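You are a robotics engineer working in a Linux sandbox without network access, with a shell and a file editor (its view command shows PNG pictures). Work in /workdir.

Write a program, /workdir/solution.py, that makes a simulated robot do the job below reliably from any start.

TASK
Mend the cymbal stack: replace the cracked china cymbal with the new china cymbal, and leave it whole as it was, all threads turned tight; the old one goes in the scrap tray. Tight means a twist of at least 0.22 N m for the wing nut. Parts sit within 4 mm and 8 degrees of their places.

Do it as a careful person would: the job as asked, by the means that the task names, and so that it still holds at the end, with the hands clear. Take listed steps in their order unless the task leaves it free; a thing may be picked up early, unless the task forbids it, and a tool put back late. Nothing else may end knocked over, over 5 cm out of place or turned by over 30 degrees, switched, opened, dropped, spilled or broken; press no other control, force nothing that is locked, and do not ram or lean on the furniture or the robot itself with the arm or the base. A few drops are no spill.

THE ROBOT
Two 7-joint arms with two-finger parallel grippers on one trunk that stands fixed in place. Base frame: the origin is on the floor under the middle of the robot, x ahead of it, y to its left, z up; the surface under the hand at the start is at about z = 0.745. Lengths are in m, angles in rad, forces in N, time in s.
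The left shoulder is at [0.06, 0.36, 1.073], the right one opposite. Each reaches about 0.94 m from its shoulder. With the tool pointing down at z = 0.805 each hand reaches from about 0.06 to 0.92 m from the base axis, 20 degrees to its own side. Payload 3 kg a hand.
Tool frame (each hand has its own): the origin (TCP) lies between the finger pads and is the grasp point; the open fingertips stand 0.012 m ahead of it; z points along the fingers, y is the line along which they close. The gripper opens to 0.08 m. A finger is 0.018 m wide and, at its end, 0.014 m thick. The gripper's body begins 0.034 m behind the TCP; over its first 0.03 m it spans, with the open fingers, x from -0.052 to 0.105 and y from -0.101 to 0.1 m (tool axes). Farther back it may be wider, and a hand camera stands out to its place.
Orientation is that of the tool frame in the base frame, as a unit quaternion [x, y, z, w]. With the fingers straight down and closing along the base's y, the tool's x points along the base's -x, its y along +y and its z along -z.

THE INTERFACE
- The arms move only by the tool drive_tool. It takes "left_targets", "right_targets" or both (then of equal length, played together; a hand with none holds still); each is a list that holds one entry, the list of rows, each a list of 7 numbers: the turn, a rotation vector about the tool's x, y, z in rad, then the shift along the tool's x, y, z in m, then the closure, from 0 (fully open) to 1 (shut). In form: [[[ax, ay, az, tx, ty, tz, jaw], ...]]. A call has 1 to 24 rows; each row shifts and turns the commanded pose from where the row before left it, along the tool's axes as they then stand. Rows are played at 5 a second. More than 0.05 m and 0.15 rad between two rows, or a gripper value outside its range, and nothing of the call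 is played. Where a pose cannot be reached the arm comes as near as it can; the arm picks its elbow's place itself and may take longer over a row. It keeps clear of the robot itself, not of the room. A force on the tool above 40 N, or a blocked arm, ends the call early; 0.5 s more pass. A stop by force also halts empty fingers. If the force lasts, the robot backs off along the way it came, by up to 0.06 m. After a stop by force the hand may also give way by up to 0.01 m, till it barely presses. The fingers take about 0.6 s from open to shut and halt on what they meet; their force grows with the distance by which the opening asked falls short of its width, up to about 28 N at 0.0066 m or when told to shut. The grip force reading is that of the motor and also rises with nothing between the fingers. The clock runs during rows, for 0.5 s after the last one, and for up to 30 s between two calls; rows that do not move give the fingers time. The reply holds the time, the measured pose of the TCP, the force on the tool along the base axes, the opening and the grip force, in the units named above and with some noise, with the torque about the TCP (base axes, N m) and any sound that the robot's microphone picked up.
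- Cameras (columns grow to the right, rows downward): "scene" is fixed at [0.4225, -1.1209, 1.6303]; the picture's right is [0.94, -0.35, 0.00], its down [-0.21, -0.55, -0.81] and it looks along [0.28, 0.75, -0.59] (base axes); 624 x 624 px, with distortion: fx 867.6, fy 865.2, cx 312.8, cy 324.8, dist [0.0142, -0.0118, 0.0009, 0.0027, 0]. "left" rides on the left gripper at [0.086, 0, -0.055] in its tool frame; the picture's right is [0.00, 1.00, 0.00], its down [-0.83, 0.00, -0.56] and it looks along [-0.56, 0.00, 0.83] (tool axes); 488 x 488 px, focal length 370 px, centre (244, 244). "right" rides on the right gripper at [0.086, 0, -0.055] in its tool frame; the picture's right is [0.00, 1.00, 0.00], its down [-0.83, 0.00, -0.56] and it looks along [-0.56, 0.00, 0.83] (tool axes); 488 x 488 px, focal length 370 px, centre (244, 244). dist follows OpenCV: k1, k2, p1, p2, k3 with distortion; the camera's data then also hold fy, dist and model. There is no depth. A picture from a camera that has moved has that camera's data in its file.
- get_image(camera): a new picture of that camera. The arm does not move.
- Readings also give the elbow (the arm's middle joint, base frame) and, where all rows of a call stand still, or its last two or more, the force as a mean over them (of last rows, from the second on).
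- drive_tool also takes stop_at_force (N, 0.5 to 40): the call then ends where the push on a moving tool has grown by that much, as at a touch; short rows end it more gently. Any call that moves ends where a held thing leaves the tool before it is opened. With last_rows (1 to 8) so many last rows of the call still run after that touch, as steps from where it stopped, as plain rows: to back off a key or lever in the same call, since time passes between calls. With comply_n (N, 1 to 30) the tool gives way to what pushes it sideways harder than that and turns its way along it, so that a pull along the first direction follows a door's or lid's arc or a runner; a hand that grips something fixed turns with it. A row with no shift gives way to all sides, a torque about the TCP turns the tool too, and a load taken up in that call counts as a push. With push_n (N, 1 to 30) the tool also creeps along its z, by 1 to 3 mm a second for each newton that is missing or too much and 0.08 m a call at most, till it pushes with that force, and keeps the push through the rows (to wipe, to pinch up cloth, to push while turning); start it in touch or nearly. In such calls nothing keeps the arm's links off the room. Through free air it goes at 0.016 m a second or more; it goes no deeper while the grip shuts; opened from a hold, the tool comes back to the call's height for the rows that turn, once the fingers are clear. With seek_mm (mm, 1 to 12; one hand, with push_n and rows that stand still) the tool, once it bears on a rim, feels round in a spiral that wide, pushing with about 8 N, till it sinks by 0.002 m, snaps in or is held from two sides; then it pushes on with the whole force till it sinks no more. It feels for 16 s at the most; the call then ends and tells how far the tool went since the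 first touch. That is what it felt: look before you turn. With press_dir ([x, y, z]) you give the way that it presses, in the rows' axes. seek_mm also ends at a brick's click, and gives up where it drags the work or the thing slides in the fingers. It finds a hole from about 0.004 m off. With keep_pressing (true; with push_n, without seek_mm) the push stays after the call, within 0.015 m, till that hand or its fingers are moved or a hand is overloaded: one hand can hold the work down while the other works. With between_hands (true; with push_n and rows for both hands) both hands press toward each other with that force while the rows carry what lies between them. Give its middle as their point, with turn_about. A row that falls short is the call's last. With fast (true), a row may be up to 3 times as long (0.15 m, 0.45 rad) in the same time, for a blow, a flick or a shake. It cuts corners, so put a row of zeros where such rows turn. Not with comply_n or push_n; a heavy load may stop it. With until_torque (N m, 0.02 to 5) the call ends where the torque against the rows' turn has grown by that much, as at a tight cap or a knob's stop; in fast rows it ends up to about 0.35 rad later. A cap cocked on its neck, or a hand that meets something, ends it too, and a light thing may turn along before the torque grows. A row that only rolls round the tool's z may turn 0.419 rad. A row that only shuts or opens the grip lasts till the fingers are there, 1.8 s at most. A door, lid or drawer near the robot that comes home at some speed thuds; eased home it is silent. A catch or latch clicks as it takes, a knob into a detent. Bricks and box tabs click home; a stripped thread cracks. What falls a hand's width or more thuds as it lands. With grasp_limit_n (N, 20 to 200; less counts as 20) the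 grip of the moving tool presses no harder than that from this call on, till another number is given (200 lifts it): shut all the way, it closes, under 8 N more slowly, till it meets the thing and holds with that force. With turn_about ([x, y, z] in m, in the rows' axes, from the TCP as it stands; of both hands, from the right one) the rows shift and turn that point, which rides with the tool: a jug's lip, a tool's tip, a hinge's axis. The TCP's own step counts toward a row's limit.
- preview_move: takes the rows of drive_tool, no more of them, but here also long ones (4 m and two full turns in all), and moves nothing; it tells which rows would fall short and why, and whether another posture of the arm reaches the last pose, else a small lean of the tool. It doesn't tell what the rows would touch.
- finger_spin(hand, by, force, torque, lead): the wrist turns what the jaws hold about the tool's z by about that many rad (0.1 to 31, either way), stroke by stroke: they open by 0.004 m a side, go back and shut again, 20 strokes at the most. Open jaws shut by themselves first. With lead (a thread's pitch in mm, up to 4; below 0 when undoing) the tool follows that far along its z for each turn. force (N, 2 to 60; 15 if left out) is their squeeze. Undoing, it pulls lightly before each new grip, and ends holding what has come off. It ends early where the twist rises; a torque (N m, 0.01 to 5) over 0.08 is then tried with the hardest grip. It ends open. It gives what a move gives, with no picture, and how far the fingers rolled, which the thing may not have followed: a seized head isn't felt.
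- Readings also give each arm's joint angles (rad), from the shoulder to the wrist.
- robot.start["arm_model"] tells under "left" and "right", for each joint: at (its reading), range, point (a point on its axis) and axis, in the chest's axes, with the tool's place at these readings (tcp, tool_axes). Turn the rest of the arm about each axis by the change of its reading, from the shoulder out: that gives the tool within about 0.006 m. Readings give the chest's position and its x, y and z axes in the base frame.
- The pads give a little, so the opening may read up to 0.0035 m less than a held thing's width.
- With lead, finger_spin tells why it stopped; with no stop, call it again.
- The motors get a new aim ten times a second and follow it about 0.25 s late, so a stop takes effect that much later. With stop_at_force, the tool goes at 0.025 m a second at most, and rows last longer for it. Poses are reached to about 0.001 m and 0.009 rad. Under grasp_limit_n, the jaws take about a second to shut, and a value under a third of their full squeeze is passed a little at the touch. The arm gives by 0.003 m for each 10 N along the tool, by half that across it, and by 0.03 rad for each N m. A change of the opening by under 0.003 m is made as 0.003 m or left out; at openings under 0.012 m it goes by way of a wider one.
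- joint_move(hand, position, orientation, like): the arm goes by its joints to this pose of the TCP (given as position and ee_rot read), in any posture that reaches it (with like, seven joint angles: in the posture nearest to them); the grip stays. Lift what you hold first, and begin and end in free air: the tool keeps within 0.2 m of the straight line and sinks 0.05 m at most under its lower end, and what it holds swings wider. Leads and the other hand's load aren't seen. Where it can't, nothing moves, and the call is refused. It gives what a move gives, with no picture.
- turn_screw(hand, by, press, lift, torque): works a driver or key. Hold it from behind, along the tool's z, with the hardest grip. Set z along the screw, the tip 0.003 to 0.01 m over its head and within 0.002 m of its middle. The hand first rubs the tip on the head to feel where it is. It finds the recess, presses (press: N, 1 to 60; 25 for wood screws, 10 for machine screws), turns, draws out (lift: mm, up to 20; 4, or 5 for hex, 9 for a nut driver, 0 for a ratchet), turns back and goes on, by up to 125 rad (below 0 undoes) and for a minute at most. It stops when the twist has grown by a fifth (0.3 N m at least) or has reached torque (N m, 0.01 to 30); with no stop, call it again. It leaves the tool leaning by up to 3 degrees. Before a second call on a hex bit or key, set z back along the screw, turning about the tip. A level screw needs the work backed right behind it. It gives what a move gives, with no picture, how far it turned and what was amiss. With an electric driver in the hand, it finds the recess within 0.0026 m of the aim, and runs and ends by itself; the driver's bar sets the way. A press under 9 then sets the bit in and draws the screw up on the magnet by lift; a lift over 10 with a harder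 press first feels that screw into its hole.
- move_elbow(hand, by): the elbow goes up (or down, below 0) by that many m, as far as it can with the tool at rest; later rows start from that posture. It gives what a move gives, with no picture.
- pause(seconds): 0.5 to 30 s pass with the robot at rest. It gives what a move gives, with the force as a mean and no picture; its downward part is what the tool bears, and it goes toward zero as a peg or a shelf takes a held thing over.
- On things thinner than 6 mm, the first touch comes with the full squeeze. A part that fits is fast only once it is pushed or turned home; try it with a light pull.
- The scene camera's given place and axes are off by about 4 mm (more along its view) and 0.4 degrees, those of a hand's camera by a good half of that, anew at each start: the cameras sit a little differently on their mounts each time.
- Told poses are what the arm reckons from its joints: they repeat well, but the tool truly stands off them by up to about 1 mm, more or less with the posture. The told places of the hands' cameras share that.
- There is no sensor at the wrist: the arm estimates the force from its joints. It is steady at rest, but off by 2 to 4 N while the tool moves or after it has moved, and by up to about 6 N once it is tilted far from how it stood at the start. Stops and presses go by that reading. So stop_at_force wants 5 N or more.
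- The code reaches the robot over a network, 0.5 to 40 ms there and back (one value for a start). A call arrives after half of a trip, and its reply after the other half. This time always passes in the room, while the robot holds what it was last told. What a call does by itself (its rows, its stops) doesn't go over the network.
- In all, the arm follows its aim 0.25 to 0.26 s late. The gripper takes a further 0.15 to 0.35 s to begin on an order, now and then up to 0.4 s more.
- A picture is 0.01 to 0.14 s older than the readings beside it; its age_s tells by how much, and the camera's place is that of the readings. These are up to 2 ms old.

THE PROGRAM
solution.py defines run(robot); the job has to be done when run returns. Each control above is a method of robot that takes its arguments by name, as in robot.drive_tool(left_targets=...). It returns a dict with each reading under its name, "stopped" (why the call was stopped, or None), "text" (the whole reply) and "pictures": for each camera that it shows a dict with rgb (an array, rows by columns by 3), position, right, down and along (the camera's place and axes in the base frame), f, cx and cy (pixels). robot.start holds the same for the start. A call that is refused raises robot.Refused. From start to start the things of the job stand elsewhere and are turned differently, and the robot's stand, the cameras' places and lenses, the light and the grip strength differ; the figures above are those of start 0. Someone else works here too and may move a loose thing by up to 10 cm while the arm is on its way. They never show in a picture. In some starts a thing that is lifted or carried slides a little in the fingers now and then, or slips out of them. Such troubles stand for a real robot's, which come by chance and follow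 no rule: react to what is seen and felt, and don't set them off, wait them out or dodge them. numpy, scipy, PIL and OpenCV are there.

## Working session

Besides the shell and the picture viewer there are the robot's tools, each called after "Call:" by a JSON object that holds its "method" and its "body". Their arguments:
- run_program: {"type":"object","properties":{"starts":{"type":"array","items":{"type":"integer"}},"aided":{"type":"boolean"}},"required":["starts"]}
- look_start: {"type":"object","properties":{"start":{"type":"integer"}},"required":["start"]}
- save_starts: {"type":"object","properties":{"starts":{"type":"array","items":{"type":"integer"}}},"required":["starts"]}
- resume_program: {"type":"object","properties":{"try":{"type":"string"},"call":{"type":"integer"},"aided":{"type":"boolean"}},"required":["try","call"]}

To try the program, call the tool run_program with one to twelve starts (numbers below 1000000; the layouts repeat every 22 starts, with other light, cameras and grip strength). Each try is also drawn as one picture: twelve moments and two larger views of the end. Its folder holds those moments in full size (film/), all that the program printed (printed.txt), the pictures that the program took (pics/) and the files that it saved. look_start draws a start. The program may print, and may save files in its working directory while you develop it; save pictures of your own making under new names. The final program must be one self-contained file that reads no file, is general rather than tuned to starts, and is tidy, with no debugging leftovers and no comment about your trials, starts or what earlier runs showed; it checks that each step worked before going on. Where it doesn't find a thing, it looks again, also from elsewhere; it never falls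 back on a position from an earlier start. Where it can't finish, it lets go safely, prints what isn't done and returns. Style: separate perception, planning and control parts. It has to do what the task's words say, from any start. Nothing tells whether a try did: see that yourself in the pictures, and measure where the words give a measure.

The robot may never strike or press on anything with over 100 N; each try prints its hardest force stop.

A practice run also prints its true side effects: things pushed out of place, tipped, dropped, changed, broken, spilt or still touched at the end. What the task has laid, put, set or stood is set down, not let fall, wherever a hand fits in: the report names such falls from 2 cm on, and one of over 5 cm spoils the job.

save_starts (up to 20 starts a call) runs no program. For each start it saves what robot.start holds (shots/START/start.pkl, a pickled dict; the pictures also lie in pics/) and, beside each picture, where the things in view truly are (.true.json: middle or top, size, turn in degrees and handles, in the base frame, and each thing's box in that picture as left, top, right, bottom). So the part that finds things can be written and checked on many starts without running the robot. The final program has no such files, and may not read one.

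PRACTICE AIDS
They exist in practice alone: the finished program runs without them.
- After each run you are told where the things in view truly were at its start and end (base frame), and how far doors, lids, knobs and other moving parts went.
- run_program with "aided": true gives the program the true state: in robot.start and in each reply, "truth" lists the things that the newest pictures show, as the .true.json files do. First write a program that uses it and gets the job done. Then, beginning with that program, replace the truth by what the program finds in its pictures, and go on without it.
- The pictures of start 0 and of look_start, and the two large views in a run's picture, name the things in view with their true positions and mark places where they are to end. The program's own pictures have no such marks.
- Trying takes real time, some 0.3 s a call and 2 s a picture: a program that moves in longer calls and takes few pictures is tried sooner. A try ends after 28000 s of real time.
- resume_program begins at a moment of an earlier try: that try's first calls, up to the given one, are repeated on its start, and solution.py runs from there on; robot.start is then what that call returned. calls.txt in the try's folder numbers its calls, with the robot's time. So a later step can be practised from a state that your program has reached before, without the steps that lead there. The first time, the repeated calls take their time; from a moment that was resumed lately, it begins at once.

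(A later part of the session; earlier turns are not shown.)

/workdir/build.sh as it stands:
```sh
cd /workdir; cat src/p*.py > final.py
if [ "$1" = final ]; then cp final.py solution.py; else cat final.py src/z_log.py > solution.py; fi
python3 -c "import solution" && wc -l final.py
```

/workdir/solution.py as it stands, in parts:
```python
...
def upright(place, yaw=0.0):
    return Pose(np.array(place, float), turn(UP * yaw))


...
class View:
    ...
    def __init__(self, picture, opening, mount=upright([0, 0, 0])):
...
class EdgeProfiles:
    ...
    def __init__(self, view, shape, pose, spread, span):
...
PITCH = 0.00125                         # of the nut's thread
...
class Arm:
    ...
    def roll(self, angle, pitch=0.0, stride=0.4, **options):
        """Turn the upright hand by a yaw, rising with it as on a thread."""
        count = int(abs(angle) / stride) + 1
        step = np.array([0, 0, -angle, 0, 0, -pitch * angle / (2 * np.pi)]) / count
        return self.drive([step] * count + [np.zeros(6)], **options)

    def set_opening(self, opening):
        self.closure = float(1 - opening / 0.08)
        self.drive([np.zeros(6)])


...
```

```bash
cd /workdir && cat src/p2_parts.py src/p3_plan.py
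```

```text
# ---------------------------------------------------------------------------
# Perception: the parts. Each has its origin in the middle of its top face.
# ---------------------------------------------------------------------------

def sides(radius, bottom, top, eye, kind=ANY, count=8):
    """The two contour lines of an upright cylinder."""
    bearing = np.arctan2(eye[1], eye[0])
    half = np.arccos(min(radius / (np.hypot(eye[0], eye[1]) + 1e-9), 1))
    weight = min(half, 1.0) + 1e-3
    lines = []
    for sign, heights in ((1, (bottom, top)), (-1, (top, bottom))):
        foot = radius * np.array([np.cos(bearing + sign * half), np.sin(bearing + sign * half)])
        lines.append(segment(at_height(foot, heights[0]), at_height(foot, heights[1]), kind, count, weight))
    return join(lines)


def cymbal_outline(radius, drop):
    def outline(eye):
        return join([unhidden(circle(radius, -drop, count=96), eye, [(0.0245, -0.017, -0.0015)]),
                     circle(0.0233, 0, count=40, weight=0.6),
                     unhidden(circle(0.0245, -0.0015, count=40, weight=0.6), eye, [(0.0233, -0.0015, 0)]),
                     circle(0.0053, 0, count=24)])
    return outline


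def felt_outline(eye, squash=1.0):
    """Between the fingers a felt is narrower, along its y, by the factor `squash`."""
    scale = np.array([1, squash, 1])
    top, eye = circle(0.0177, 0, RED), eye / scale
    facing = top.points[:, :2] @ eye[:2] > 0.0177 ** 2
    outline = join([top._replace(kinds=np.where(facing, ANY, RED)),
                    unhidden(circle(0.0177, -0.018, weight=0.6), eye, [(0.0178, -0.018, 0)]),
                    circle(0.0045, 0, count=20)])
    return outline._replace(points=outline.points * scale, tangents=outline.tangents * scale)


def nut_outline(eye):
    hub = [(0.0078, -0.011, 0)]
    profile = [(0.008, 0.0006), (0.015, 0.008), (0.0222, 0.0072), (0.0204, -0.0065)]
    wings = []
    for wing in (-1, 1):
        for face in (-0.00175, 0.00175):
            corners = [np.array([wing * x, face, z]) for x, z in profile]
            edges = 3 if face * eye[1] > 0 or wing * eye[0] > 0.03 else 2
            wings += [segment(a, b, count=5) for a, b in zip(corners[:edges], corners[1:])]
    return join([circle(0.0042, 0, count=24), circle(0.0078, 0, count=32),
                 unhidden(join([circle(0.012, -0.011, count=32, weight=0.6)] + wings), eye, hub)])


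def rod_outline(eye):
    return join([circle(0.0031, 0, count=24),
                 unhidden(circle(0.004, -0.0012, count=24, weight=0.5), eye, [(0.0033, -0.0012, 0)]),
                 sides(0.004, -0.011, -0.002, eye)])


def tray_outline(eye):
    corners = 0.1125 * np.array([[1, 1, 0], [-1, 1, 0], [-1, -1, 0], [1, -1, 0], [1, 1, 0]])
    return join([segment(0.9 * a + 0.1 * b, 0.1 * a + 0.9 * b, count=24) for a, b in zip(corners, corners[1:])])


# height: from the lowest point to the origin; seat: what it adds to a stack;
# solids: cylinders (radius, bottom, top) that hide what is below them.
Kind = namedtuple('Kind', 'outline radius height seat solids colour symmetry')
CUP = (0.0245, -0.017, 0)
CHINA = Kind(cymbal_outline(0.090, 0.0287), 0.090, 0.030, 0.002, (CUP, (0.090, -0.029, -0.028)), 'brass', None)
BELL = Kind(cymbal_outline(0.065, 0.0238), 0.065, 0.026, 0.002, (CUP, (0.065, -0.024, -0.023)), 'steel', None)
FELT = Kind(felt_outline, 0.0175, 0.018, 0.018, ((0.0175, -0.018, 0),), 'red', None)
NUT = Kind(nut_outline, 0.023, 0.014, 0.014, ((0.012, -0.014, -0.011), (0.0078, -0.011, 0)), None, np.pi)
TRAY = Kind(tray_outline, 0.1125, 0.018, 0.0, (), 'orange', np.pi / 2)

STACK = (FELT, CHINA, FELT, BELL, FELT, NUT)        # from the bottom up
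ROD_LENGTH = 0.071                                  # above the shoulder that bears the stack


def level_in_stack(count):
    """Height over the rod's tip of the top of the stack's lowest `count` parts."""
    return sum(kind.seat for kind in STACK[:count]) - ROD_LENGTH


def stack_outline(count):
    """The stand with its lowest `count` parts, about the rod's tip; the nut is left out."""
    def outline(eye):
        outlines, solids = [], [(0.004, -ROD_LENGTH, 0)]
        for index in range(count, 0, -1):
            kind, level = STACK[index - 1], level_in_stack(index)
            if kind is not NUT:
                own = kind.outline(eye - UP * level)
                outlines.append(unhidden(own._replace(points=own.points + UP * level), eye, solids))
            solids += [(radius, bottom + level, top + level) for radius, bottom, top in kind.solids]
        return join(outlines)
    return outline


def has_colour(view, kind, pose):
    """Whether the picture shows the colour of that kind of part on a ring across its face."""
    if kind.colour is None:
        return True
    share, depth = {'red': (0.75, 0.0), 'orange': (0.75, 0.8)}.get(kind.colour, (0.7, 0.85))
    pixels = view.project(pose.world(circle(share * kind.radius, -depth * kind.height).points))
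    pixels = pixels[view.shows(pixels)][None]
    if pixels.shape[1] < 6:
        return False
    r, g, b = view.sample(view.rgb, pixels)[0].T + 1
    return {'red': np.median(view.sample(view.red, pixels)) > 0.15,
            'orange': np.median(g / r) < 0.56 and np.median(b / r) < 0.45,
            'brass': np.median(b / r) < 0.45,
            'steel': np.median(b / r) > 0.45}[kind.colour]


def candidates(view, shape, z, yaws, allowed, count):
    """The poses at height z, among the allowed places, whose outline meets the most edges."""
    stride = 2
    pixels = np.stack(np.meshgrid(*[np.arange(0, size, stride) for size in view.free.shape[::-1]]), -1)
    places = view.on_plane(pixels, z)
    mask = allowed(places)
    if not mask.any():
        return []
    places, found = places[mask], []
    middle = places.mean(0)
    for yaw in yaws:
        pose = upright(middle, yaw)
        outline = shape(pose.local(view.camera.at))
        outline = Outline(*(a[::len(outline.points) // 64 + 1] for a in outline))
        offsets = outline.points @ pose.axes.T
        along = view.project(middle + offsets + 1e-4 * outline.tangents @ pose.axes.T) - view.project(middle + offsets)
        doubled = 2 * np.arctan2(along[:, 0], -along[:, 1])
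        votes = np.zeros(len(places))
        for offset, angle, weight in zip(offsets, doubled, outline.weights):
            columns, rows = np.clip(view.project(places + offset) + 0.5, 0, view.last_pixel).astype(int).T
            votes += view.edge_field[rows, columns] @ (weight * np.array([np.cos(angle), np.sin(angle)]))
        votes /= outline.weights.sum()
        for _ in range(count):
            best = votes.argmax()
            found.append((votes[best], upright(places[best], yaw)))
            votes[np.linalg.norm(places - places[best], axis=1) < 0.012] = -1
    return found


def anywhere(places):
    return np.ones(places.shape[:-1], bool)


def within(centre, radius):
    return lambda places: np.linalg.norm((places - centre)[..., :2], axis=-1) < radius


def search(view, kind, heights, allowed, shape=None, count=3):
    """The best match for a kind of part (or a round shape) with its origin near one of the heights, or None."""
    shape, symmetry = shape or kind.outline, kind and kind.symmetry
    yaws = np.arange(12) * symmetry / 12 if symmetry else [0.0]
    found = [c for z in heights for c in candidates(view, shape, z, yaws, allowed, count)]
    found = [pose for _, pose in sorted(found, key=lambda c: -c[0]) if not kind or has_colour(view, kind, pose)]
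    matches = [fit(view, shape, pose, 0.004, 0.006, yaw=0.2 if symmetry else 0, samples=300)
               for pose in found[:2 * count]]
    return max(filter(is_sure, matches), key=lambda match: match.score, default=None)


def is_sure(match):
    return match.score > 0.45 and match.seen > 0.4


def recognise(view, kind, guess, shift, rise, tilt=0.0, yaw=0.6):
    """The pose of a part that is thought to be near `guess`, or None."""
    match = fit(view, kind.outline, guess, shift, rise, tilt, yaw if kind.symmetry else 0.0, samples=900)
    return match.pose if is_sure(match) and has_colour(view, kind, match.pose) else None


def recognise_rod(view, tip, count):
    """The place of the rod's bare tip, thought to be near `tip` over `count` parts, or None."""
    whole = fit(view, lambda eye: join([stack_outline(count)(eye), rod_outline(eye)]), upright(tip), 0.005)
    rod = fit(view, rod_outline, whole.pose, 0.002)
    return rod.pose.at if whole.score > 0.4 and is_sure(rod) else None


def recognise_held(view, kind, hold, opening):
    """The pose of the part in the fingers, last known as `hold` in the tool's frame, or None."""
    guess = view.tool.carrying(hold)
    if kind is FELT:
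        kind = kind._replace(outline=partial(felt_outline, squash=(opening - 0.0004) / 0.0354))
        across = guess.axes.T @ view.tool.axes[:, 1]
        guess = guess.carrying(upright([0, 0, 0], np.arctan2(-across[0], across[1])))
    return (recognise(view, kind, guess, 0.005, 0.005, tilt=0.12)
            or recognise(view, kind, guess, 0.012, 0.012, tilt=0.4))


def colour_at(views, points):
    """The hue of the places as (log green/red, log blue/red); NaN where no view shows them."""
    hues = np.full((len(points), 2), np.nan)
    for view in views:
        pixels = view.project(points)
        shown = view.shows(pixels)
        rgb = view.sample(view.rgb, pixels[None])[0] + 5
        hues[shown] = np.log(rgb[:, 1:] / rgb[:, :1])[shown]
    return hues


def bare_share(views, place, radius, table_hue):
    """How much of a disc on the table is seen to be bare."""
    points = place + np.vstack([circle(r, 0, count=24).points for r in radius * np.sqrt(np.linspace(0.05, 1, 6))])
    return float(np.mean(np.all(np.abs(colour_at(views, points) - table_hue) < [0.15, 0.3], axis=1)))


# ---------------------------------------------------------------------------
# Planning: attitudes, grips, places and paths
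# ---------------------------------------------------------------------------

TABLE_Z = 0.745
DOWN = np.diag([-1.0, 1.0, -1.0])       # the tool's axes, fingers down, at a yaw of zero
LEAN = 0.61                             # leaning by this, the hand's camera looks straight down
SIGN = {'left': 1, 'right': -1}
PITCH = 0.00125                         # of the nut's thread
NUT_REST = 0.0087                       # the loose nut's top over the rod's tip
NUT_YAWS = (-3.9, 1.3)                  # what the left wrist allows

# opening: to reach round the part; squeeze: the opening asked to hold it; width: what it should then read;
# over: the TCP's height over the part's top. Felt is held gently, or it would bind on the rod.
Grip = namedtuple('Grip', 'opening squeeze width over')
GRIPS = {CHINA: Grip(0.08, 0.0, 0.049, 0.0025), BELL: Grip(0.08, 0.0, 0.049, 0.001),
         FELT: Grip(0.06, 0.032, 0.032, 0.0), NUT: Grip(0.058, 0.0, 0.0145, 0.003)}


def attitude(yaw, lean=(0.0, 0.0, 0.0)):
    return turn(lean) @ turn(UP * yaw) @ DOWN


def yaw_and_lean(axes, side):
    """The inverse of attitude(), with the yaw inside the range of that arm's wrist."""
    axis = np.cross(-UP, axes[:, 2])
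    lean = axis * np.arctan2(np.linalg.norm(axis), -axes[2, 2]) / (np.linalg.norm(axis) + 1e-12)
    middle = -1.2 * SIGN[side]
    return wrapped(Pose(None, turn(-lean) @ axes @ DOWN).yaw, middle - np.pi, 2 * np.pi), lean


def wrapped(angle, lowest, period):
    return (angle - lowest) % period + lowest


def outward(side, place):
    """The level direction from an arm's shoulder to a place."""
    way = at_height(place, 0) - [0.06, 0.36 * SIGN[side], 0]
    return way / np.linalg.norm(way)


def leaning(side, place):
    """Fingers slanting outward with the camera on top: the palm clears the rod and the view is from above."""
    way = outward(side, place)
    return attitude(np.arctan2(way[1], way[0]) - np.pi * SIGN[side], LEAN * np.cross(way, UP))


def viewpoint(side, place, height):
    """The tool's pose that far over a place, with the place in the middle of the picture."""
    return Pose(place + UP * height - outward(side, place) * np.interp(height, [0.08, 0.2], [0.004, 0.04]),
                leaning(side, place))


def survey_places(side):
    """Places of the table to look at, the likeliest first."""
    return [np.array([x, y * SIGN[side], TABLE_Z]) for x, y in
            ((0.78, 0.2), (0.62, 0.2), (0.76, 0.45), (0.72, -0.02), (0.56, 0.45), (0.56, -0.02))]


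def grip_pose(side, kind, pose, lowest_yaw=-1.84, lead=0.0):
    """Where the tool grips a part: the nut from above by its hub, the others leaning, by their sides."""
    over = GRIPS[kind].over
    if kind is NUT:
        return Pose(pose.at + UP * over, attitude(wrapped(pose.yaw + lead, lowest_yaw, np.pi)))
    return Pose(pose.at + UP * over - 0.004 * outward(side, pose.at), leaning(side, pose.at))


def placing_pose(side, kind, hold, top):
    """The tool's pose that brings a held part's top, level, to a place."""
    axes = attitude(0.0) if kind is NUT else leaning(side, top)
    crooked = np.cross(axes @ hold.axes[:, 2], UP)
    if np.linalg.norm(crooked) > 0.06:
        axes = turn(crooked) @ axes
    return Pose(top - axes @ hold.at, axes)


def between(side, start, goal, share):
    """The pose a share of the way from start to goal, turning within the wrist's range."""
    (yaw, lean), (last_yaw, last_lean) = yaw_and_lean(start.axes, side), yaw_and_lean(goal.axes, side)
    return Pose(start.at + share * (goal.at - start.at),
                attitude(yaw + share * (last_yaw - yaw), lean + share * (last_lean - lean)))


def path(side, start, goal, hanging, posts):
    """Waypoints that keep the hand, and what hangs below its TCP, just clear of the table and the posts."""
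    if gap(start.at, goal.at) < 0.004:
        return [goal]
    poses = [between(side, start, goal, share) for share in np.linspace(0, 1, 21)]
    needed = np.array([max([TABLE_Z + 0.03] + [post[2] for post in posts if gap(post, pose.at) < 0.135])
                       for pose in poses]) + 0.01 + hanging
    needed[[0, -1]] = np.maximum(needed[[0, -1]], [start.at[2], goal.at[2]])
    corners = [0]
    while corners[-1] < len(poses) - 1:
        ahead = needed[corners[-1] + 1:] - needed[corners[-1]]
        slopes = ahead / np.arange(1, len(ahead) + 1)
        corners.append(corners[-1] + 1 + np.flatnonzero(slopes > slopes.max() - 1e-6)[-1])
    return [Pose(at_height(poses[i].at, needed[i]), poses[i].axes) for i in corners] + [goal]


def choose_places(views, tip, wishes):
    """For each wish (offset from the stack, radius), the nearest bare place on the table."""
    wanted = [at_height(tip[:2] + offset, TABLE_Z) for offset, _ in wishes]
    table_hue = np.nanmedian(colour_at(views, np.vstack([w + circle(0.03, 0).points for w in wanted])), 0)
    shifts = np.array([(x, y, 0) for x in np.arange(-8, 9, 2) for y in np.arange(-8, 9, 2)]) / 100
    chosen = []
    for wish, (_, radius) in zip(wanted, wishes):
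        def cost(place):
            crowded = gap(place, tip) < 0.19 or any(gap(place, other) < radius + size + 0.025
                                                     for other, size in chosen)
            bare = bare_share(views, place, min(radius + 0.025, 0.06), table_hue)
            return gap(place, wish) + (1 - bare) + crowded
        chosen.append((min(wish + shifts, key=cost), radius))
    return [place for place, _ in chosen]
```

```bash
cd /workdir && cat src/p4_arm.py src/p5_job.py src/z_log.py
```

```text
# ---------------------------------------------------------------------------
# Control: one arm
# ---------------------------------------------------------------------------

class Setback(Exception):
    """A step did not work as meant; another attempt may."""


class Arm:
    def __init__(self, robot, side):
        self.robot, self.side = robot, side
        self.closure = 0.0
        self.offset = np.zeros(3)       # the TCP as the camera's place gives it, less its own reading
        self.mount, self.mount_score = find_mount(robot.start['pictures'][side])
        self._read(robot.start)

    def _read(self, reply):
        self.told = Pose(np.array(reply[f'{self.side}_position']),
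                         Rotation.from_quat(reply[f'{self.side}_ee_rot']).as_matrix())
        self.opening = reply[f'{self.side}_opening']
        self.gripping = reply[f'{self.side}_grasp_force'] > 1 and self.opening > 0.002

    @property
    def pose(self):
        return Pose(self.told.at + self.offset, self.told.axes)

    @property
    def yaw(self):
        return yaw_and_lean(self.told.axes, self.side)[0]

    def look(self):
        picture = self.robot.get_image(camera=self.side)['pictures'][self.side]
        if self.mount_score < 0.7 and self.closure == 0:
            self.mount, self.mount_score = max((self.mount, self.mount_score), find_mount(picture),
                                               key=lambda found: found[1])
        view = View(picture, self.opening, self.mount)
        self.offset = view.tool.at - self.told.at
        return view

    def drive(self, steps, **options):
        """Play steps (turn and shift along the tool's axes); returns why they were stopped, or None."""
        rows = [[*map(float, step), self.closure] for step in steps]
        for first in range(0, len(rows), 24):
            reply = self.robot.drive_tool(**{f'{self.side}_targets': [rows[first:first + 24]]}, **options)
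            self._read(reply)
            if reply['stopped']:
                return reply['stopped']
        return None

    def follow(self, waypoints, stride=0.035, **options):
        steps, here = [], self.pose
        for waypoint in waypoints:
            start = here
            (yaw, lean), (last_yaw, last_lean) = (yaw_and_lean(p.axes, self.side) for p in (start, waypoint))
            swing = abs(last_yaw - yaw) + np.linalg.norm(last_lean - lean)
            count = int(max(np.linalg.norm(waypoint.at - start.at) / stride, swing / 0.14)) + 1
            if waypoint is not waypoints[-1] and np.linalg.norm(waypoint.at - start.at) + swing < 0.001:
                continue
            for share in np.arange(1, count + 1) / count:
                there = between(self.side, start, waypoint, share)
                step = here.inverse().carrying(there)
                steps.append([*rotation_vector(step.axes), *step.at])
                here = there
        return self.drive(steps + [np.zeros(6)], **options)

    def distance_to(self, pose):
        return float(np.linalg.norm(pose.at - self.pose.at))

    def settle(self, pose):
        """Go the last millimetres to a pose."""
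        if self.distance_to(pose) > 0.002 or np.abs(pose.axes - self.pose.axes).max() > 0.015:
            self.follow([pose])
        for _ in range(3):
            if self.distance_to(pose) > 0.0006:
                self.follow([Pose(0.7 * pose.at + 0.3 * self.pose.at, self.pose.axes)])
        if self.distance_to(pose) > 0.003:
            raise Setback(f'the {self.side} hand cannot get to {np.round(pose.at, 3)}')

    def feel_to(self, pose, stride=0.005, limit=8):
        """Go straight to a pose unless something is in the way; a first stop may be the reading's noise."""
        for _ in range(2):
            self.follow([pose], stride, stop_at_force=limit)
            if self.distance_to(pose) < 0.002:
                return True
            stride = min(stride, 0.002)
        return False

    def roll(self, angle, pitch=0.0, stride=0.4, **options):
        """Turn the upright hand by a yaw, rising with it as on a thread."""
        count = int(abs(angle) / stride) + 1
        step = np.array([0, 0, -angle, 0, 0, -pitch * angle / (2 * np.pi)]) / count
        return self.drive([step] * count + [np.zeros(6)], **options)

    def set_opening(self, opening):
        self.closure = float(1 - opening / 0.08)
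        self.drive([np.zeros(6)])


# ---------------------------------------------------------------------------
# Control: the job
# ---------------------------------------------------------------------------

class Part:
    def __init__(self, name, kind):
        self.name, self.kind = name, kind
        self.pose = None        # where it was last seen
        self.hold = None        # its pose in the tool's frame, while it is held
        self.parking = None     # its place on the table


class Job:
    TIGHT = 0.4                 # N m that the nut must bear; well over what the task asks

    def __init__(self, robot):
        self.left, self.right = Arm(robot, 'left'), Arm(robot, 'right')
        self.nut = Part('wing nut', NUT)
        self.top_felt, self.middle_felt = Part('top felt', FELT), Part('middle felt', FELT)
        self.bell = Part('bell cymbal', BELL)
        self.cracked, self.new = Part('cracked china', CHINA), Part('new china', CHINA)
        self.stacked = [self.cracked, self.middle_felt, self.bell, self.top_felt, self.nut]
        self.parts = self.stacked + [self.new]
        self.held = {}          # arm: part
        self.tip = self.peg = self.tray = None

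    def steps(self):
        left, right, between_nut_and_china = self.left, self.right, [self.top_felt, self.bell, self.middle_felt]
        return [('finding the stack', self.find_stack),
                ('finding the new china and the tray', self.find_supplies),
                ('undoing the wing nut', self.take_off_nut),
                *[(f'taking off the {part.name}', partial(self.park, left, part))
                  for part in between_nut_and_china + [self.cracked]],
                ('clearing the left hand', partial(self.rest, left)),
                ('putting the cracked china in the scrap tray', self.scrap),
                ('fetching the new china', partial(self.park, right, self.new)),
                ('clearing the right hand', partial(self.rest, right)),
                *[(f'putting on the {part.name}', partial(self.put_on, part))
                  for part in [self.new] + between_nut_and_china[::-1]],
                ('tightening the wing nut', self.put_on_nut)]

    # -- moving about

    def travel(self, arm, goal):
        """Go to a pose through free air; a stop is looked into before going on."""
        for _ in range(3):
            part = self.held.get(arm)
            hanging = part.kind.height + 0.003 - (arm.pose.axes @ part.hold.at)[2] if part else 0.025
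            posts = [post for post in (self.tip, self.peg) if post is not None]
            stop = arm.follow(path(arm.side, arm.pose, goal, hanging, posts))
            if not stop:
                return
            if part:
                self.check_hold(arm)
            if 'held thing' not in stop:
                break
        raise Setback(f'the {arm.side} hand was stopped on its way')

    def rest(self, arm):
        place = np.array([0.6, 0.38 * SIGN[arm.side], 1.0])
        self.travel(arm, Pose(place, leaning(arm.side, place) if arm.pose.tilt < 2.9 else arm.pose.axes))

    def look_at(self, arm, place, height):
        self.travel(arm, viewpoint(arm.side, place, height))
        return arm.look()

    # -- finding things

    def hunt(self, arm, name, detect, near=None):
        """Look down on one part of the table after another till `detect` finds its thing."""
        places = survey_places(arm.side)
        if near is not None:
            places = [at_height(near, TABLE_Z)] + sorted(places, key=partial(gap, near))
        for place in places:
            match = detect(self.look_at(arm, place, 0.3))
            if match:
                yield match.pose
        raise Setback(f'the {name} was not found')

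    def find_stack(self):
        self.sight_stack()
        self.note_stacked_poses()
        wishes = {self.nut: (-0.03, 0.21), self.bell: (-0.15, 0.13), self.top_felt: (-0.03, 0.305),
                  self.middle_felt: (-0.15, 0.28), self.cracked: (-0.165, -0.14)}
        views = [self.look_at(self.left, at_height(self.tip + offset, TABLE_Z), 0.3)
                 for offset in ([-0.12, -0.05, 0], [-0.1, 0.2, 0])]
        places = choose_places(views, self.tip, [(offset, part.kind.radius) for part, offset in wishes.items()])
        for part, place in zip(wishes, places):
            part.parking = place
        self.new.parking = self.cracked.parking

    def sight_stack(self):
        """Measure the place of the rod's tip from close by, with the empty left hand; returns that view."""
        arm, count = self.left, 1 + len(self.stacked)
        shape = stack_outline(count)
        heights = TABLE_Z + np.array([0.11, 0.122, 0.134]) if self.tip is None else [self.tip[2]]

        def detect(view):
            return search(view, None, heights, anywhere, shape)

        known = [] if self.tip is None else [upright(self.tip)]
        for guess in chain(known, self.hunt(arm, 'stack', detect, self.tip)):
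            view = self.look_at(arm, guess.at, 0.05)
            if self.nut in self.stacked:
                match = fit(view, shape, guess, 0.005, 0.005 if self.tip is None else 0)
                tip = match.pose.at if is_sure(match) else None
            else:
                tip = recognise_rod(view, guess.at, count)
            if tip is not None:
                self.tip = tip
                return view

    def note_stacked_poses(self):
        for count, part in enumerate(self.stacked, 2):
            part.pose = upright(self.tip + UP * level_in_stack(count))

    def find_supplies(self):
        self.find_tray()
        heights = TABLE_Z + np.arange(0.03, 0.09, 0.012)
        detect = partial(search, kind=CHINA, heights=heights, allowed=self.clear_of_others(self.new))
        self.new.pose = next(self.hunt(self.right, self.new.name, detect))
        self.peg = self.new.pose.at + UP * 0.012

    def find_tray(self):
        detect = partial(search, kind=TRAY, heights=[TABLE_Z + 0.03], allowed=anywhere)
        near = None if self.tray is None else self.tray.at
        self.tray = next(self.hunt(self.right, 'scrap tray', detect, near))

    def clear_of_others(self, part):
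        """A test for places that are not those of another part of the same kind."""
        others = [other.pose.at for other in self.parts if other is not part and other.kind is part.kind
                  and other.pose is not None and (other not in self.stacked or part.kind is CHINA)]

        def allowed(places):
            clear = anywhere(places)
            for other in others:
                clear &= np.linalg.norm((places - other)[..., :2], axis=-1) > part.kind.radius
            return clear
        return allowed

    def locate(self, arm, part):
        """Measure a part's pose from close by, searching for it if it is not where it was."""
        kind = part.kind
        if part in self.stacked:
            view = self.sight_stack()
            self.note_stacked_poses()
            if kind is NUT:
                match = search(view, NUT, self.tip[2] + np.array([0.001, 0.008]), within(self.tip, 0.003))
                pose = match and match.pose
            else:
                pose = recognise(view, kind, part.pose, 0.003, 0.001)
            if pose is None:
                self.stacked.remove(part)
                raise Setback(f'the {part.name} is not on the stack')
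            part.pose = pose
            return
        heights = TABLE_Z + kind.height + np.arange(0.004, 0.11, 0.015 if kind.radius > 0.05 else 0.03)
        detect = partial(search, kind=kind, heights=heights, allowed=self.clear_of_others(part))
        for guess in chain([part.pose], self.hunt(arm, part.name, detect, part.pose.at)):
            pose = recognise(self.look_at(arm, guess.at, 0.08), kind, guess, 0.006, 0.008)
            if pose is not None:
                part.pose = pose
                return

    # -- taking and leaving parts

    def reach_round(self, arm, part, **how):
        """Bring the open fingers round a part, and make sure that it is still there."""
        arm.set_opening(GRIPS[part.kind].opening)
        goal = grip_pose(arm.side, part.kind, part.pose, **how)
        self.travel(arm, Pose(at_height(goal.at, arm.pose.at[2]), goal.axes))
        if not arm.feel_to(goal):
            raise Setback(f'the fingers met something on their way to the {part.name}')
        pose = recognise(arm.look(), part.kind, part.pose, 0.004, 0.002)
        if pose is None:
            raise Setback(f'the {part.name} is not between the fingers')
        part.pose = pose
        arm.settle(grip_pose(arm.side, part.kind, pose, **how))

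    def grip(self, arm, part):
        grip = GRIPS[part.kind]
        arm.set_opening(grip.squeeze)
        if abs(arm.opening - grip.width) > 0.004:
            raise Setback(f'the grip on the {part.name} is not as wide as it should be')

    def lift(self, arm, part):
        """Lift a gripped part straight up till it is clear of what it was on."""
        part.hold = arm.pose.inverse().carrying(part.pose)
        self.held[arm] = part
        clear = max([TABLE_Z + 0.03] + [post[2] for post in (self.tip, self.peg) if gap(post, part.pose.at) < 0.135])
        lifted = arm.feel_to(arm.pose.raised(clear + 0.01 + part.kind.height - part.pose.at[2]), limit=10)
        self.check_hold(arm)
        if not lifted:
            raise Setback(f'the {part.name} does not come free')
        if part in self.stacked:
            self.stacked.remove(part)

    def pick(self, arm, part):
        self.locate(arm, part)
        self.reach_round(arm, part)
        self.grip(arm, part)
        self.lift(arm, part)

    def check_hold(self, arm):
        """See how the held part sits in the fingers now; returns the view with that part left out."""
        part, view = self.held[arm], arm.look()
        if not arm.gripping:
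            part.pose = upright(at_height(arm.pose.at, TABLE_Z + part.kind.height))
            del self.held[arm]
            raise Setback(f'the {part.name} has slipped out of the fingers')
        pose = recognise_held(view, part.kind, part.hold, arm.opening)
        if pose is None:
            raise Setback(f'the {part.name} sits badly in the fingers')
        part.pose, part.hold = pose, view.tool.inverse().carrying(pose)
        for radius, bottom, top in part.kind.solids:
            view.mask(pose.world(join([circle(radius, bottom), circle(radius, top)]).points))
        return view

    def release(self, arm):
        part = self.held.pop(arm)
        part.pose = arm.pose.carrying(part.hold)
        arm.set_opening(GRIPS[part.kind].opening)

    def set_down(self, arm, place):
        """Stand the held part on the surface at a place, and see that it stays there."""
        part = self.held[arm]
        top = place + UP * part.kind.height
        self.travel(arm, placing_pose(arm.side, part.kind, part.hold, top + UP * 0.04))
        self.check_hold(arm)
        goal = placing_pose(arm.side, part.kind, part.hold, top - UP * 0.001)
        arm.feel_to(goal.raised(0.008))
        self.check_hold(arm)
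        arm.feel_to(placing_pose(arm.side, part.kind, part.hold, top - UP * 0.001), stride=0.002)
        if arm.pose.carrying(part.hold).at[2] > top[2] + 0.012:
            raise Setback(f'something is in the way under the {part.name}')
        self.release(arm)
        pose = recognise(arm.look(), part.kind, upright(part.pose.at, part.pose.yaw), 0.006, 0.006)
        arm.follow([arm.pose.raised(0.05)])
        if pose is None:
            raise Setback(f'the {part.name} did not stay where it was set down')
        part.pose = pose

    def park(self, arm, part):
        self.pick(arm, part)
        self.set_down(arm, part.parking)

    def scrap(self):
        arm, part = self.right, self.cracked
        self.find_tray()
        self.pick(arm, part)
        self.set_down(arm, self.tray.at - UP * TRAY.height)
        self.find_tray()
        if np.abs(self.tray.local(part.pose.at)[:2]).max() > TRAY.radius - CHINA.radius:
            raise Setback('the cracked china is not inside the tray')

    # -- building up the stack

    def aim_at_rod(self, part):
        """Bring the held part to where the camera sees the rod past it, and measure the rod."""
        arm, kind = self.left, part.kind
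        if kind is NUT:
            aside = np.array([0.0, 0.02, 0.005])
        else:
            aside = -outward(arm.side, self.tip) * (kind.radius + 0.025)
        self.travel(arm, placing_pose(arm.side, kind, part.hold, self.tip + UP * (kind.height + 0.013) + aside))
        tip = recognise_rod(self.check_hold(arm), self.tip, 1 + len(self.stacked))
        if tip is None:
            raise Setback('the rod is not where it was')
        self.tip = tip

    def thread_on(self, part, level):
        """Lower the held part over the rod till its top is at a level over the tip."""
        arm, kind = self.left, part.kind

        def pose_at(height, miss):
            return placing_pose(arm.side, kind, part.hold, self.tip + miss + UP * height)

        self.aim_at_rod(part)
        self.travel(arm, pose_at(kind.height + 0.013, 0))
        arm.feel_to(pose_at(kind.seat + 0.009, 0))
        for miss in [np.zeros(3), *circle(0.0012, 0, count=6).points]:
            self.check_hold(arm)
            arm.settle(pose_at(kind.seat + 0.003, miss))
            entered = max(level, kind.seat - 0.008)
            arm.feel_to(pose_at(entered, miss), stride=0.002, limit=6)
            self.check_hold(arm)
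            if part.pose.at[2] - self.tip[2] < entered + 0.0025:
                break
            arm.follow([pose_at(kind.seat + 0.004, miss)])
        else:
            raise Setback(f'the {part.name} does not go over the rod')
        arm.feel_to(arm.pose.raised(self.tip[2] + level - part.pose.at[2]))
        self.release(arm)
        self.stacked.append(part)

    def put_on(self, part):
        arm = self.left
        if part not in self.stacked:
            self.sight_stack()
            self.pick(arm, part)
            self.thread_on(part, level_in_stack(2 + len(self.stacked)))
        view = self.sight_stack()
        self.note_stacked_poses()
        pose = recognise(view, part.kind, part.pose, 0.004, 0.004, tilt=0.1)
        if pose is None or gap(pose.at, self.tip) > 0.003 or abs(pose.at[2] - part.pose.at[2]) > 0.003:
            self.stacked.remove(part)
            raise Setback(f'the {part.name} does not sit in its place')

    # -- the wing nut

    def regrip_nut(self, yaw, lead):
        """With open fingers, roll back to about a yaw, look at the nut and grip its hub again."""
        arm, nut = self.left, self.nut
        arm.roll(yaw - arm.yaw)
        pose = recognise(arm.look(), NUT, nut.pose, 0.003, 0.002)
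        if pose is None:
            raise Setback('the wing nut is not between the fingers')
        nut.pose = pose
        if gap(pose.at, self.tip) > 0.001:
            self.tip = at_height((pose.at + self.tip) / 2, self.tip[2])
        centred = Pose(at_height(self.tip, pose.at[2]), pose.axes)
        arm.settle(grip_pose(arm.side, NUT, centred, yaw - np.pi / 2, lead))
        self.grip(arm, nut)

    def turn_nut(self, to_yaw, **options):
        arm, nut = self.left, self.nut
        hold = arm.pose.inverse().carrying(nut.pose)
        stop = arm.roll(to_yaw - arm.yaw, PITCH, **options)
        nut.pose = upright(at_height(self.tip, arm.pose.carrying(hold).at[2]), arm.pose.carrying(hold).yaw)
        return stop

    def nut_is_free(self):
        """Pull lightly: a nut that is still on its thread holds the hand back."""
        arm, start = self.left, self.left.pose
        arm.follow([start.raised(0.003)], stride=0.0015)
        free = arm.pose.at[2] - start.at[2] > 0.002
        arm.follow([start])
        return free

    def take_off_nut(self):
        arm, nut = self.left, self.nut
        if nut not in self.stacked:
            return self.park(arm, nut)
        self.locate(arm, nut)
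        self.reach_round(arm, nut, lowest_yaw=NUT_YAWS[0])
        self.grip(arm, nut)
        for _ in range(24):
            self.turn_nut(0.0)
            if nut.pose.at[2] - self.tip[2] > NUT_REST - 0.0015 and self.nut_is_free():
                self.lift(arm, nut)
                return self.set_down(arm, nut.parking)
            arm.set_opening(GRIPS[NUT].opening)
            self.regrip_nut(-np.pi, 0.0)
        raise Setback('the wing nut does not come off')

    def put_on_nut(self):
        arm, nut, lead = self.left, self.nut, -0.45
        seated = level_in_stack(len(STACK))
        if nut in self.stacked:
            self.locate(arm, nut)
            self.reach_round(arm, nut)
        else:
            self.sight_stack()
            self.pick(arm, nut)
            self.thread_on(nut, NUT_REST)
        was_stopped = False
        for _ in range(24):
            self.regrip_nut(wrapped(nut.pose.yaw + lead, NUT_YAWS[1] - np.pi, np.pi), lead)
            left_to_go, first_yaw = nut.pose.at[2] - self.tip[2] - seated, arm.yaw
            stop = self.turn_nut(-np.pi, stride=0.14 if left_to_go < 0.002 else 0.4, until_torque=self.TIGHT)
            arm.set_opening(GRIPS[NUT].opening)
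            stopped = stop is not None and 'torque' in stop
            if stopped and was_stopped and first_yaw - arm.yaw < 0.6:
                arm.follow([arm.pose.raised(0.06)])
                if left_to_go > 0.002:
                    raise Setback('the wing nut binds before it is down')
                return
            was_stopped = stopped
        raise Setback('the wing nut does not get tight')

    # -- when things go wrong

    def free_hand(self, arm):
        """Leave whatever the hand holds in a safe place, and draw the hand up."""
        part = self.held.get(arm)
        if part and part not in self.stacked:
            try:
                self.check_hold(arm)
                self.set_down(arm, part.parking)
            except Setback:
                pass
        if arm in self.held:
            self.release(arm)
        elif arm.closure:
            arm.set_opening(0.08)
        if arm.pose.at[2] < TABLE_Z + 0.17:
            arm.feel_to(Pose(at_height(arm.pose.at, TABLE_Z + 0.17), arm.pose.axes), limit=12)

    def attempt(self, step, times=3):
        """Returns None once the step has worked, else its last setback."""
        last = None
        for _ in range(times):
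            try:
                step()
                return None
            except Setback as setback:
                last = setback
                for arm in (self.left, self.right):
                    self.free_hand(arm)
        return last


def run(robot):
    job = Job(robot)
    steps = job.steps()
    for index, (name, step) in enumerate(steps):
        setback = job.attempt(step)
        if setback:
            print(f'Gave up {name}: {setback}. Not done:', ', '.join(name for name, _ in steps[index:]))
            break
    else:
        print('The stack is mended and the cracked china lies in the scrap tray.')
    for arm in (job.left, job.right):
        job.attempt(partial(job.rest, arm), times=1)


# ===== development logging (not part of the final program) =====
import time as _time, pickle as _pickle, traceback as _tb
np.set_printoptions(precision=1, suppress=True, linewidth=200)
_L = {'f': None, 'n': 0, 't': 0, 'truth': [], 'T0': _time.time(), 'views': {}, 'job': None, 'notes': []}
def _log(*a):
    if _L['f'] is None: _L['f'] = open('log.txt', 'w')
    print('%4d %6.1f %4d' % (_L['n'], _L['t'], _time.time() - _L['T0']), *a, file=_L['f'], flush=True)
class _Robot:
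    def __init__(s, r): s.r = r; s.start = r.start; s.Refused = r.Refused
    def __getattr__(s, name):
        def call(**k):
            rep = getattr(s.r, name)(**k); _L['n'] += 1; _L['t'] = rep.get('time', _L['t'])
            if name == 'get_image':
                _L['truth'] = rep.get('truth', [])
                tr = ['%s%s t%s y%s' % (t['name'].replace('cymbal', '').strip()[:5], [round(v * 1000) for v in t['centre']], t.get('tilt'), t.get('yaw')) for t in _L['truth'] if 'centre' in t and any(w in t['name'] for w in ('felt', 'nut', 'bell', 'china', 'stand'))]
                _log('PIC', k['camera'], *tr)
            else:
                sd = 'left' if 'left_targets' in k or k.get('hand') == 'left' else 'right'
                ex = [l[:90] for l in rep['text'].split('\n') if not l.startswith(('left_', 'right_', 'chest', 'time', 'left joints', 'right joints', 'stops so')) and l.strip()]
                R = Rotation.from_quat(rep[sd + '_ee_rot']).as_matrix()
                _log('  ', sd[0], len(k.get(sd + '_targets', [[]])[0]), np.array(rep[sd + '_position']) * 1000, 'y%.2f' % yaw_and_lean(R, sd)[0], 'F', rep[sd + '_wrist_force'], 'Mz', rep[sd + '_moment'][2], 'w', rep[sd + '_opening'], rep[sd + '_grasp_force'], {a: b for a, b in k.items() if 'targets' not in a} or '', ex or '')
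                if 'heard' in rep['text']: _L['notes'].append('%d:%s' % (_L['n'], [e for e in ex if 'heard' in e]))
            return rep
        return call
def _wrap_fit(f):
    def g(view, shape, guess, *a, **k):
        m = f(view, shape, guess, *a, **k)
        import sys
        who = sys._getframe(1).f_code.co_name
        if who not in ('search', 'find_mount', '<genexpr>', '<listcomp>'):
            _log('      fit', who, m.pose.at * 1000, 'd', (m.pose.at - guess.at) * 1000, 'tilt %.1f yaw %.0f score %.2f seen %.2f' % (np.degrees(m.pose.tilt), np.degrees(m.pose.yaw), m.score, m.seen))
        return m
    return g
fit = _wrap_fit(fit)
_search = search
def search(view, kind, *a, **k):
    m = _search(view, kind, *a, **k)
    _log('      search', kind and kind.radius, m and (m.pose.at * 1000, round(np.degrees(m.pose.yaw)), round(np.degrees(m.pose.tilt)), round(m.score, 2)))
    return m
_look = Arm.look
def _look2(self):
    v = _look(self); _L['views'][_L['n']] = dict(side=self.side, opening=self.opening, mount=tuple(self.mount), truth=_L['truth'])
    _pickle.dump(_L['views'], open('views.pkl', 'wb'))
    return v
Arm.look = _look2
def _wrap(name):
    f = getattr(Job, name)
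    def g(self, *a, **k):
        _log('>>', name, *[x.name for x in a if isinstance(x, Part)])
        return f(self, *a, **k)
    setattr(Job, name, g)
for _n in 'find_stack find_supplies sight_stack locate reach_round lift set_down scrap aim_at_rod thread_on put_on take_off_nut put_on_nut free_hand nut_is_free'.split():
    if hasattr(Job, _n): _wrap(_n)
def _sb(self, *a):
    Exception.__init__(self, *a); _log('!! SETBACK', *a); _L['notes'].append('%d:%s' % (_L['n'], a[0]))
Setback.__init__ = _sb
_run = run
def run(robot):
    try: _run(_Robot(robot))
    except Exception: _log(_tb.format_exc()); print(_tb.format_exc()[-600:])
    print('calls', _L['n'], 'sim', _L['t'], 'real', int(_time.time() - _L['T0']), str(_L['notes'])[:500])
```

```bash
cd /workdir && ls runs && cat showlog.sh && tail -60 runs/020_start17/solution.py && ./showlog.sh runs/018_start17 440 480 'nut|stand' | cut -c1-260
```

```text
003_start1
004_start1
005_start1
006_start2
007_start2
008_start2
009_start2
010_start2
011_start2
012_start2
013_start2
014_start10
014_start11
014_start12
014_start13
014_start14
014_start3
014_start4
014_start5
014_start6
014_start7
014_start8
014_start9
015_start0
015_start2
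016_start0
017_start0
018_start15
018_start16
018_start17
018_start18
018_start19
018_start20
018_start21
018_start22
018_start23
018_start24
018_start25
018_start26
019_start17
020_start17
#!/bin/sh
# usage: showlog.sh rundir from to [truthword]
awk -v a=$2 -v b=$3 '$1>=a && $1<=b' $1/log.txt | python3 -c "
import sys,re
w='$4'
for l in sys.stdin:
    l=l.rstrip()
    if ' PIC ' in l:
        head,rest=l.split(' PIC ');cam=rest.split()[0]
        items=re.findall(r'([a-z ]{3,5}\[[^\]]*\] t\S+ y\S+)',rest[len(cam):])
        l=head+' PIC '+cam[0]+' '+' '.join(i.strip() for i in items if w and re.search(w,i))
    l=re.sub(r'^\s*(\d+)\s+[\d.]+\s+\d+',r'\1',l);l=re.sub(r' +',' ',l).replace(\"{'stop_at_force': \",'{sf').replace('recognise','rec').replace('[ ','[').replace(' ]',']').replace(', ',',')
    print(l[:230])
"
                self.check_hold(arm)
                self.set_down(arm, part.parking)
            except Setback:
                pass
        if arm in self.held:
            self.release(arm)
        elif arm.closure:
            arm.set_opening(0.08)
        if arm.pose.at[2] < TABLE_Z + 0.17:
            arm.feel_to(Pose(at_height(arm.pose.at, TABLE_Z + 0.17), arm.pose.axes), limit=12)

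    def attempt(self, step, times=3):
        """Returns None once the step has worked, else its last setback."""
        last = None
        for _ in range(times):
            try:
                step()
                return None
            except Setback as setback:
                last = setback
                for arm in (self.left, self.right):
                    self.free_hand(arm)
        return last


def run(robot):
    job = Job(robot)
    steps = job.steps()
    for index, (name, step) in enumerate(steps):
        setback = job.attempt(step)
        if setback:
            print(f'Gave up {name}: {setback}. Not done:', ', '.join(name for name, _ in steps[index:]))
            break
    else:
        print('The stack is mended and the cracked china lies in the scrap tray.')
    for arm in (job.left, job.right):
        job.attempt(partial(job.rest, arm), times=1)

def run(robot):
    st = dict(robot.start)
    if 'right' not in st.get('pictures', {}) or 'left' not in st['pictures'] or st['left_opening'] < .07:
        r = robot.drive_tool(left_targets=[[[0,0,0,0,0,0,0]]], right_targets=[[[0,0,0,0,0,0,0]]]); st = dict(r)
        st['pictures'] = {s: robot.get_image(camera=s)['pictures'][s] for s in ('left', 'right')}
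    class R:
        start = st
        def __getattr__(s, n):
            def f(**k):
                s.last = getattr(robot, n)(**k); return s.last
            return f
    rb = R(); job = Job(rb); arm = job.left
    job.sight_stack(); job.note_stacked_poses(); job.locate(arm, job.nut); job.reach_round(arm, job.nut, lowest_yaw=-3.9)
    def yaws():
        t = robot.get_image(camera='left')['truth']; return [x['yaw'] for x in t if 'nut' in x['name'] or 'stand' in x['name']]
    def mz():
        return round(float(np.mean([robot.pause(seconds=0.5)['left_moment'][2] for _ in range(3)])), 2)
    arm.roll(0.06); print('open', mz(), yaws()); job.grip(arm, job.nut); print('shut', mz())
    y0 = arm.yaw
    for i in range(14):
        arm.roll(0.02 if i < 6 else 0.15, PITCH); print(round(np.degrees(arm.yaw - y0), 1), mz(), yaws(), end='; ')
    arm.set_opening(0.058); print('open', mz())
440 l 1 [785. 94.2 872.1] y-3.15 F [-1.0,0.9,0.9] Mz 0.03 w 0.0583 0.1
441 l 9 [784.7 94.2 871.8] y0.00 F [-1.1,0.5,0.2] Mz 0.09 w 0.0583 0.1
442 PIC l 
442 fit rec [785.1 94.9 868.6] d [-0.4 0. -0.5] tilt 0.0 yaw 26 score 0.61 seen 1.00
443 l 2 [784.9 94.3 871.8] y0.00 F [-1.1,0.6,0.1] Mz 0.08 w 0.0583 0.0
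444 l 2 [785.2 94.1 871.1] y0.00 F [-0.9,-0.2,0.2] Mz -0.01 w 0.0583 0.0
445 l 1 [785.3 94.3 871.2] y0.00 F [-0.9,0.1,0.1] Mz -0.04 w 0.0146 43.6
446 l 24 [784.5 94.3 871.] y-3.15 F [-6.2,-2.5,1.5] Mz -0.07 w 0.0146 43.6 {'until_torque': 0.4}
447 l 1 [785.5 93.7 871.8] y-3.14 F [-1.9,-1.2,1.4] Mz 0.08 w 0.0581 0.1
448 l 9 [785.5 94.4 871.] y-0.00 F [0.0,0.0,0.1] Mz -0.03 w 0.0581 0.1
449 PIC l 
449 fit rec [785.1 95. 868.] d [-0.4 0.2 -0.4] tilt 0.0 yaw -154 score 0.62 seen 1.00
450 l 1 [785.5 94.2 871.] y-0.00 F [0.2,-0.8,0.0] Mz -0.02 w 0.0146 43.9
451 l 24 [784.8 94.1 870.5] y-3.14 F [-6.5,-0.7,1.2] Mz 0.03 w 0.0146 44.1 {'until_torque': 0.4}
452 l 1 [784.8 94.1 870.6] y-3.15 F [-2.0,-1.5,1.3] Mz 0.0 w 0.0578 0.0
453 l 9 [785.4 94.3 871.4] y0.02 F [-1.3,-1.4,1.7] Mz -0.06 w 0.0578 0.0
454 PIC l 
454 fit rec [784.7 94.5 867.3] d [-0.7 -0.3 -0.3] tilt 0.0 yaw 27 score 0.64 seen 1.00
455 l 2 [785.4 94.2 870.4] y0.02 F [-1.1,-1.0,1.9] Mz -0.01 w 0.0578 0.1
456 l 1 [785.4 94. 870.5] y0.02 F [-1.0,-1.5,1.8] Mz -0.03 w 0.0146 44.6
457 l 24 [784.8 94.1 869.8] y-3.14 F [0.0,0.1,0.4] Mz 0.04 w 0.0146 43.7 {'until_torque': 0.4}
458 l 1 [784.8 94.1 869.8] y-3.14 F [-0.3,-0.4,0.6] Mz 0.06 w 0.0578 0.0
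459 l 9 [785.3 94. 870.8] y0.00 F [-1.1,-0.9,0.3] Mz 0.01 w 0.0578 0.0
460 PIC l 
460 fit rec [785.1 95.1 866.8] d [-0.4 0.2 0.2] tilt 0.0 yaw -154 score 0.68 seen 1.00
461 l 2 [785.2 94.4 869.4] y-0.00 F [-1.1,-0.9,1.0] Mz 0.03 w 0.0578 0.1
462 l 1 [785.2 94.3 869.4] y-0.00 F [-1.2,-1.7,1.2] Mz 0.02 w 0.0146 43.9
463 l 24 [785.1 94.3 869.1] y-1.91 F [-0.3,0.1,1.8] Mz -0.17 w 0.0146 44.1 {'until_torque': 0.4} ['stopped in row 15 (left hand): the torque grew by the amount asked; the commanded pose is ']
464 l 1 [785. 94.2 869.2] y-1.91 F [-0.3,-0.3,1.2] Mz -0.03 w 0.058 0.2
465 l 9 [785.1 94.3 868.9] y1.25 F [0.2,-1.3,1.6] Mz 0.03 w 0.058 0.1
466 PIC l 
466 fit rec [785.5 95.5 865.8] d [0. 0.7 -0.7] tilt 0.0 yaw 101 score 0.64 seen 1.00
467 l 2 [785.1 93.6 869.1] y1.31 F [0.2,-0.9,1.3] Mz 0.06 w 0.058 0.1
468 l 2 [785.3 94.1 868.9] y1.31 F [-0.1,-1.1,1.2] Mz 0.02 w 0.058 0.0
469 l 1 [785.1 94.3 868.7] y1.31 F [-0.8,-0.6,1.5] Mz -0.11 w 0.0146 43.8
470 l 24 [785.1 94.2 868.6] y0.99 F [-1.4,-1.3,0.9] Mz -0.04 w 0.0146 43.7 {'until_torque': 0.4} ['stopped in row 3 (left hand): the torque grew by the amount asked; the commanded pose is n']
471 l 1 [785. 94.2 868.7] y0.99 F [-1.2,-1.3,0.9] Mz 0.03 w 0.0574 0.0
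472 l 3 [784.9 94.4 928.6] y0.99 F [-1.8,-0.5,0.9] Mz 0.08 w 0.0574 0.1
473 l 12 [598.9 378.6 999.5] y0.99 F [-0.7,-0.7,1.4] Mz -0.04 w 0.0574 0.0
474 r 2 [599.9 -379.2 1000.2] y3.10 F [1.3,0.8,0.9] Mz 0.01 w 0.0799 0.0
```

```bash
cd /workdir && cat lib.py && ls runs/018_start17 && cat runs/018_start17/printed.txt | tail -30 && tail -30 runs/018_start17/calls.txt | cut -c1-250
```

```text
import glob
_src=''.join(open(f).read() for f in sorted(glob.glob('/workdir/src/p[0-2]*.py')))
exec(compile(_src,'lib','exec'))
from dev import load,mont,truth
import re,json,os,time
np.set_printoptions(precision=2,suppress=True,linewidth=170)
def draw(view,shape,pose,k=3,box=None,col=(0,255,0),img=None):
    o=shape(pose.local(view.camera.at));px=view.project(pose.world(o.points));sh=view.shows(px)
    a=cv2.resize(view.rgb.astype(np.uint8),None,fx=k,fy=k,interpolation=cv2.INTER_CUBIC) if img is None else img
    for p,s in zip(px,sh):
        cv2.circle(a,tuple(int(v*16) for v in ((p+.5)*k-.5)),18,col if s else (0,0,255),-1,cv2.LINE_AA,4)
    if box is not None:
        c=view.project(pose.at) if np.isscalar(box) else np.array(box[:2]);h=box if np.isscalar(box) else box[2]
        a=cv2.getRectSubPix(a,(2*h*k,2*h*k),(float(int(c[0]*k)),float(int(c[1]*k))))
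    return a
def oldrun(d,mountpic=None):
    """pictures of an exploration run with opening and truth"""
    w={'l':0.08,'r':0.08};seq=[]
    for l in open(d+'/printed.txt'):
        m=re.match(r'([lr]) .* w ([\d.]+) ',l)
        if m: w[m[1]]=float(m[2])
        if 'TRUTH' in l: seq.append((dict(w),eval(l.split('TRUTH')[1])))
    fs=[f for f in sorted(glob.glob(d+'/pics/*.png')) if '/000_' not in f]
    assert len(fs)==len(seq),(len(fs),len(seq))
    s=int(d.split('start')[1]);M={k:find_mount(load(f'shots/{s}/pics/000_{k}'))[0] for k in ('left','right')}
    out=[]
    for f,(w,t) in zip(fs,seq):
        k='left' if 'left' in f else 'right'
        out.append((os.path.basename(f)[:-4],View(load(f),w[k[0]],M[k]),t))
    return out
def newrun(d):
    import pickle
    v=pickle.load(open(d+'/views.pkl','rb'))
    fs=sorted([f for f in glob.glob(d+'/pics/*.png') if '/000_' not in f],key=lambda f:int(os.path.basename(f).split('_')[0]))
    assert len(fs)>=len(v),(len(fs),len(v))
    class R(dict):
        def view(s,k): e=s[k]; return View(load(e['file']),e['opening'],Pose(*e['mount']))
        def true(s,k,word): return [t for t in s[k]['truth'] if word in t['name']]
    r=R(v)
    for k,f in zip(sorted(v),fs): r[k]['file']=f
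    return r
calls.txt
film
film.png
log.txt
pics
printed.txt
solution.py
views.pkl
The stack is mended and the cracked china lies in the scrap tray.
calls 474 sim 655.7 real 937 []
445 600.7 s drive_tool
446 606.4 s drive_tool
447 608.0 s drive_tool
448 610.3 s drive_tool
449 610.4 s get_image
450 611.7 s drive_tool
451 617.0 s drive_tool
452 619.1 s drive_tool
453 621.4 s drive_tool
454 621.4 s get_image
455 622.4 s drive_tool
456 623.5 s drive_tool
457 630.4 s drive_tool
458 632.2 s drive_tool
459 634.5 s drive_tool
460 634.6 s get_image
461 635.5 s drive_tool
462 637.0 s drive_tool
463 640.6 s drive_tool
464 641.8 s drive_tool
465 644.1 s drive_tool
466 644.1 s get_image
467 645.1 s drive_tool
468 646.0 s drive_tool
469 647.7 s drive_tool
470 649.1 s drive_tool
471 650.7 s drive_tool
472 651.8 s drive_tool
473 654.7 s drive_tool
474 655.7 s drive_tool
```

```bash
cd /workdir && sh build.sh final && cat >> solution.py <<'EOF'

def run(robot):
    st = dict(robot.start)
    Arm.__init__.__globals__['find_mount'] = lambda p: (upright([0,0,0]), 1.0)
    st['pictures'] = {'left': None}
    class R:
        start = st
        def __getattr__(s, n):
            def f(**k):
                s.last = getattr(robot, n)(**k); return s.last
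            return f
    rb = R(); arm = Arm(rb, 'left'); arm.closure = 1.0
    def yaws():
        t = robot.get_image(camera='left')['truth']; return [(x['name'][:6], x['yaw'], round(x['centre'][2]*1000,1)) for x in t if 'nut' in x['name'] or 'stand' in x['name'] or 'felt' in x['name']]
    def mz():
        return round(float(np.mean([robot.pause(seconds=0.5)['left_moment'][2] for _ in range(2)])), 2)
    print('start', arm.yaw, mz(), yaws())
    arm.roll(-1.2, PITCH); print(round(np.degrees(arm.yaw), 1), rb.last['left_moment'][2], mz(), yaws())
    for i in range(16):
        arm.roll(-0.1, PITCH); m = mz(); print(round(np.degrees(arm.yaw), 1), rb.last['left_moment'][2], m, yaws())
        if abs(m) > 0.9: break
    arm.set_opening(0.058); print('open', mz(), yaws())
EOF
```

```text
1114 final.py
```

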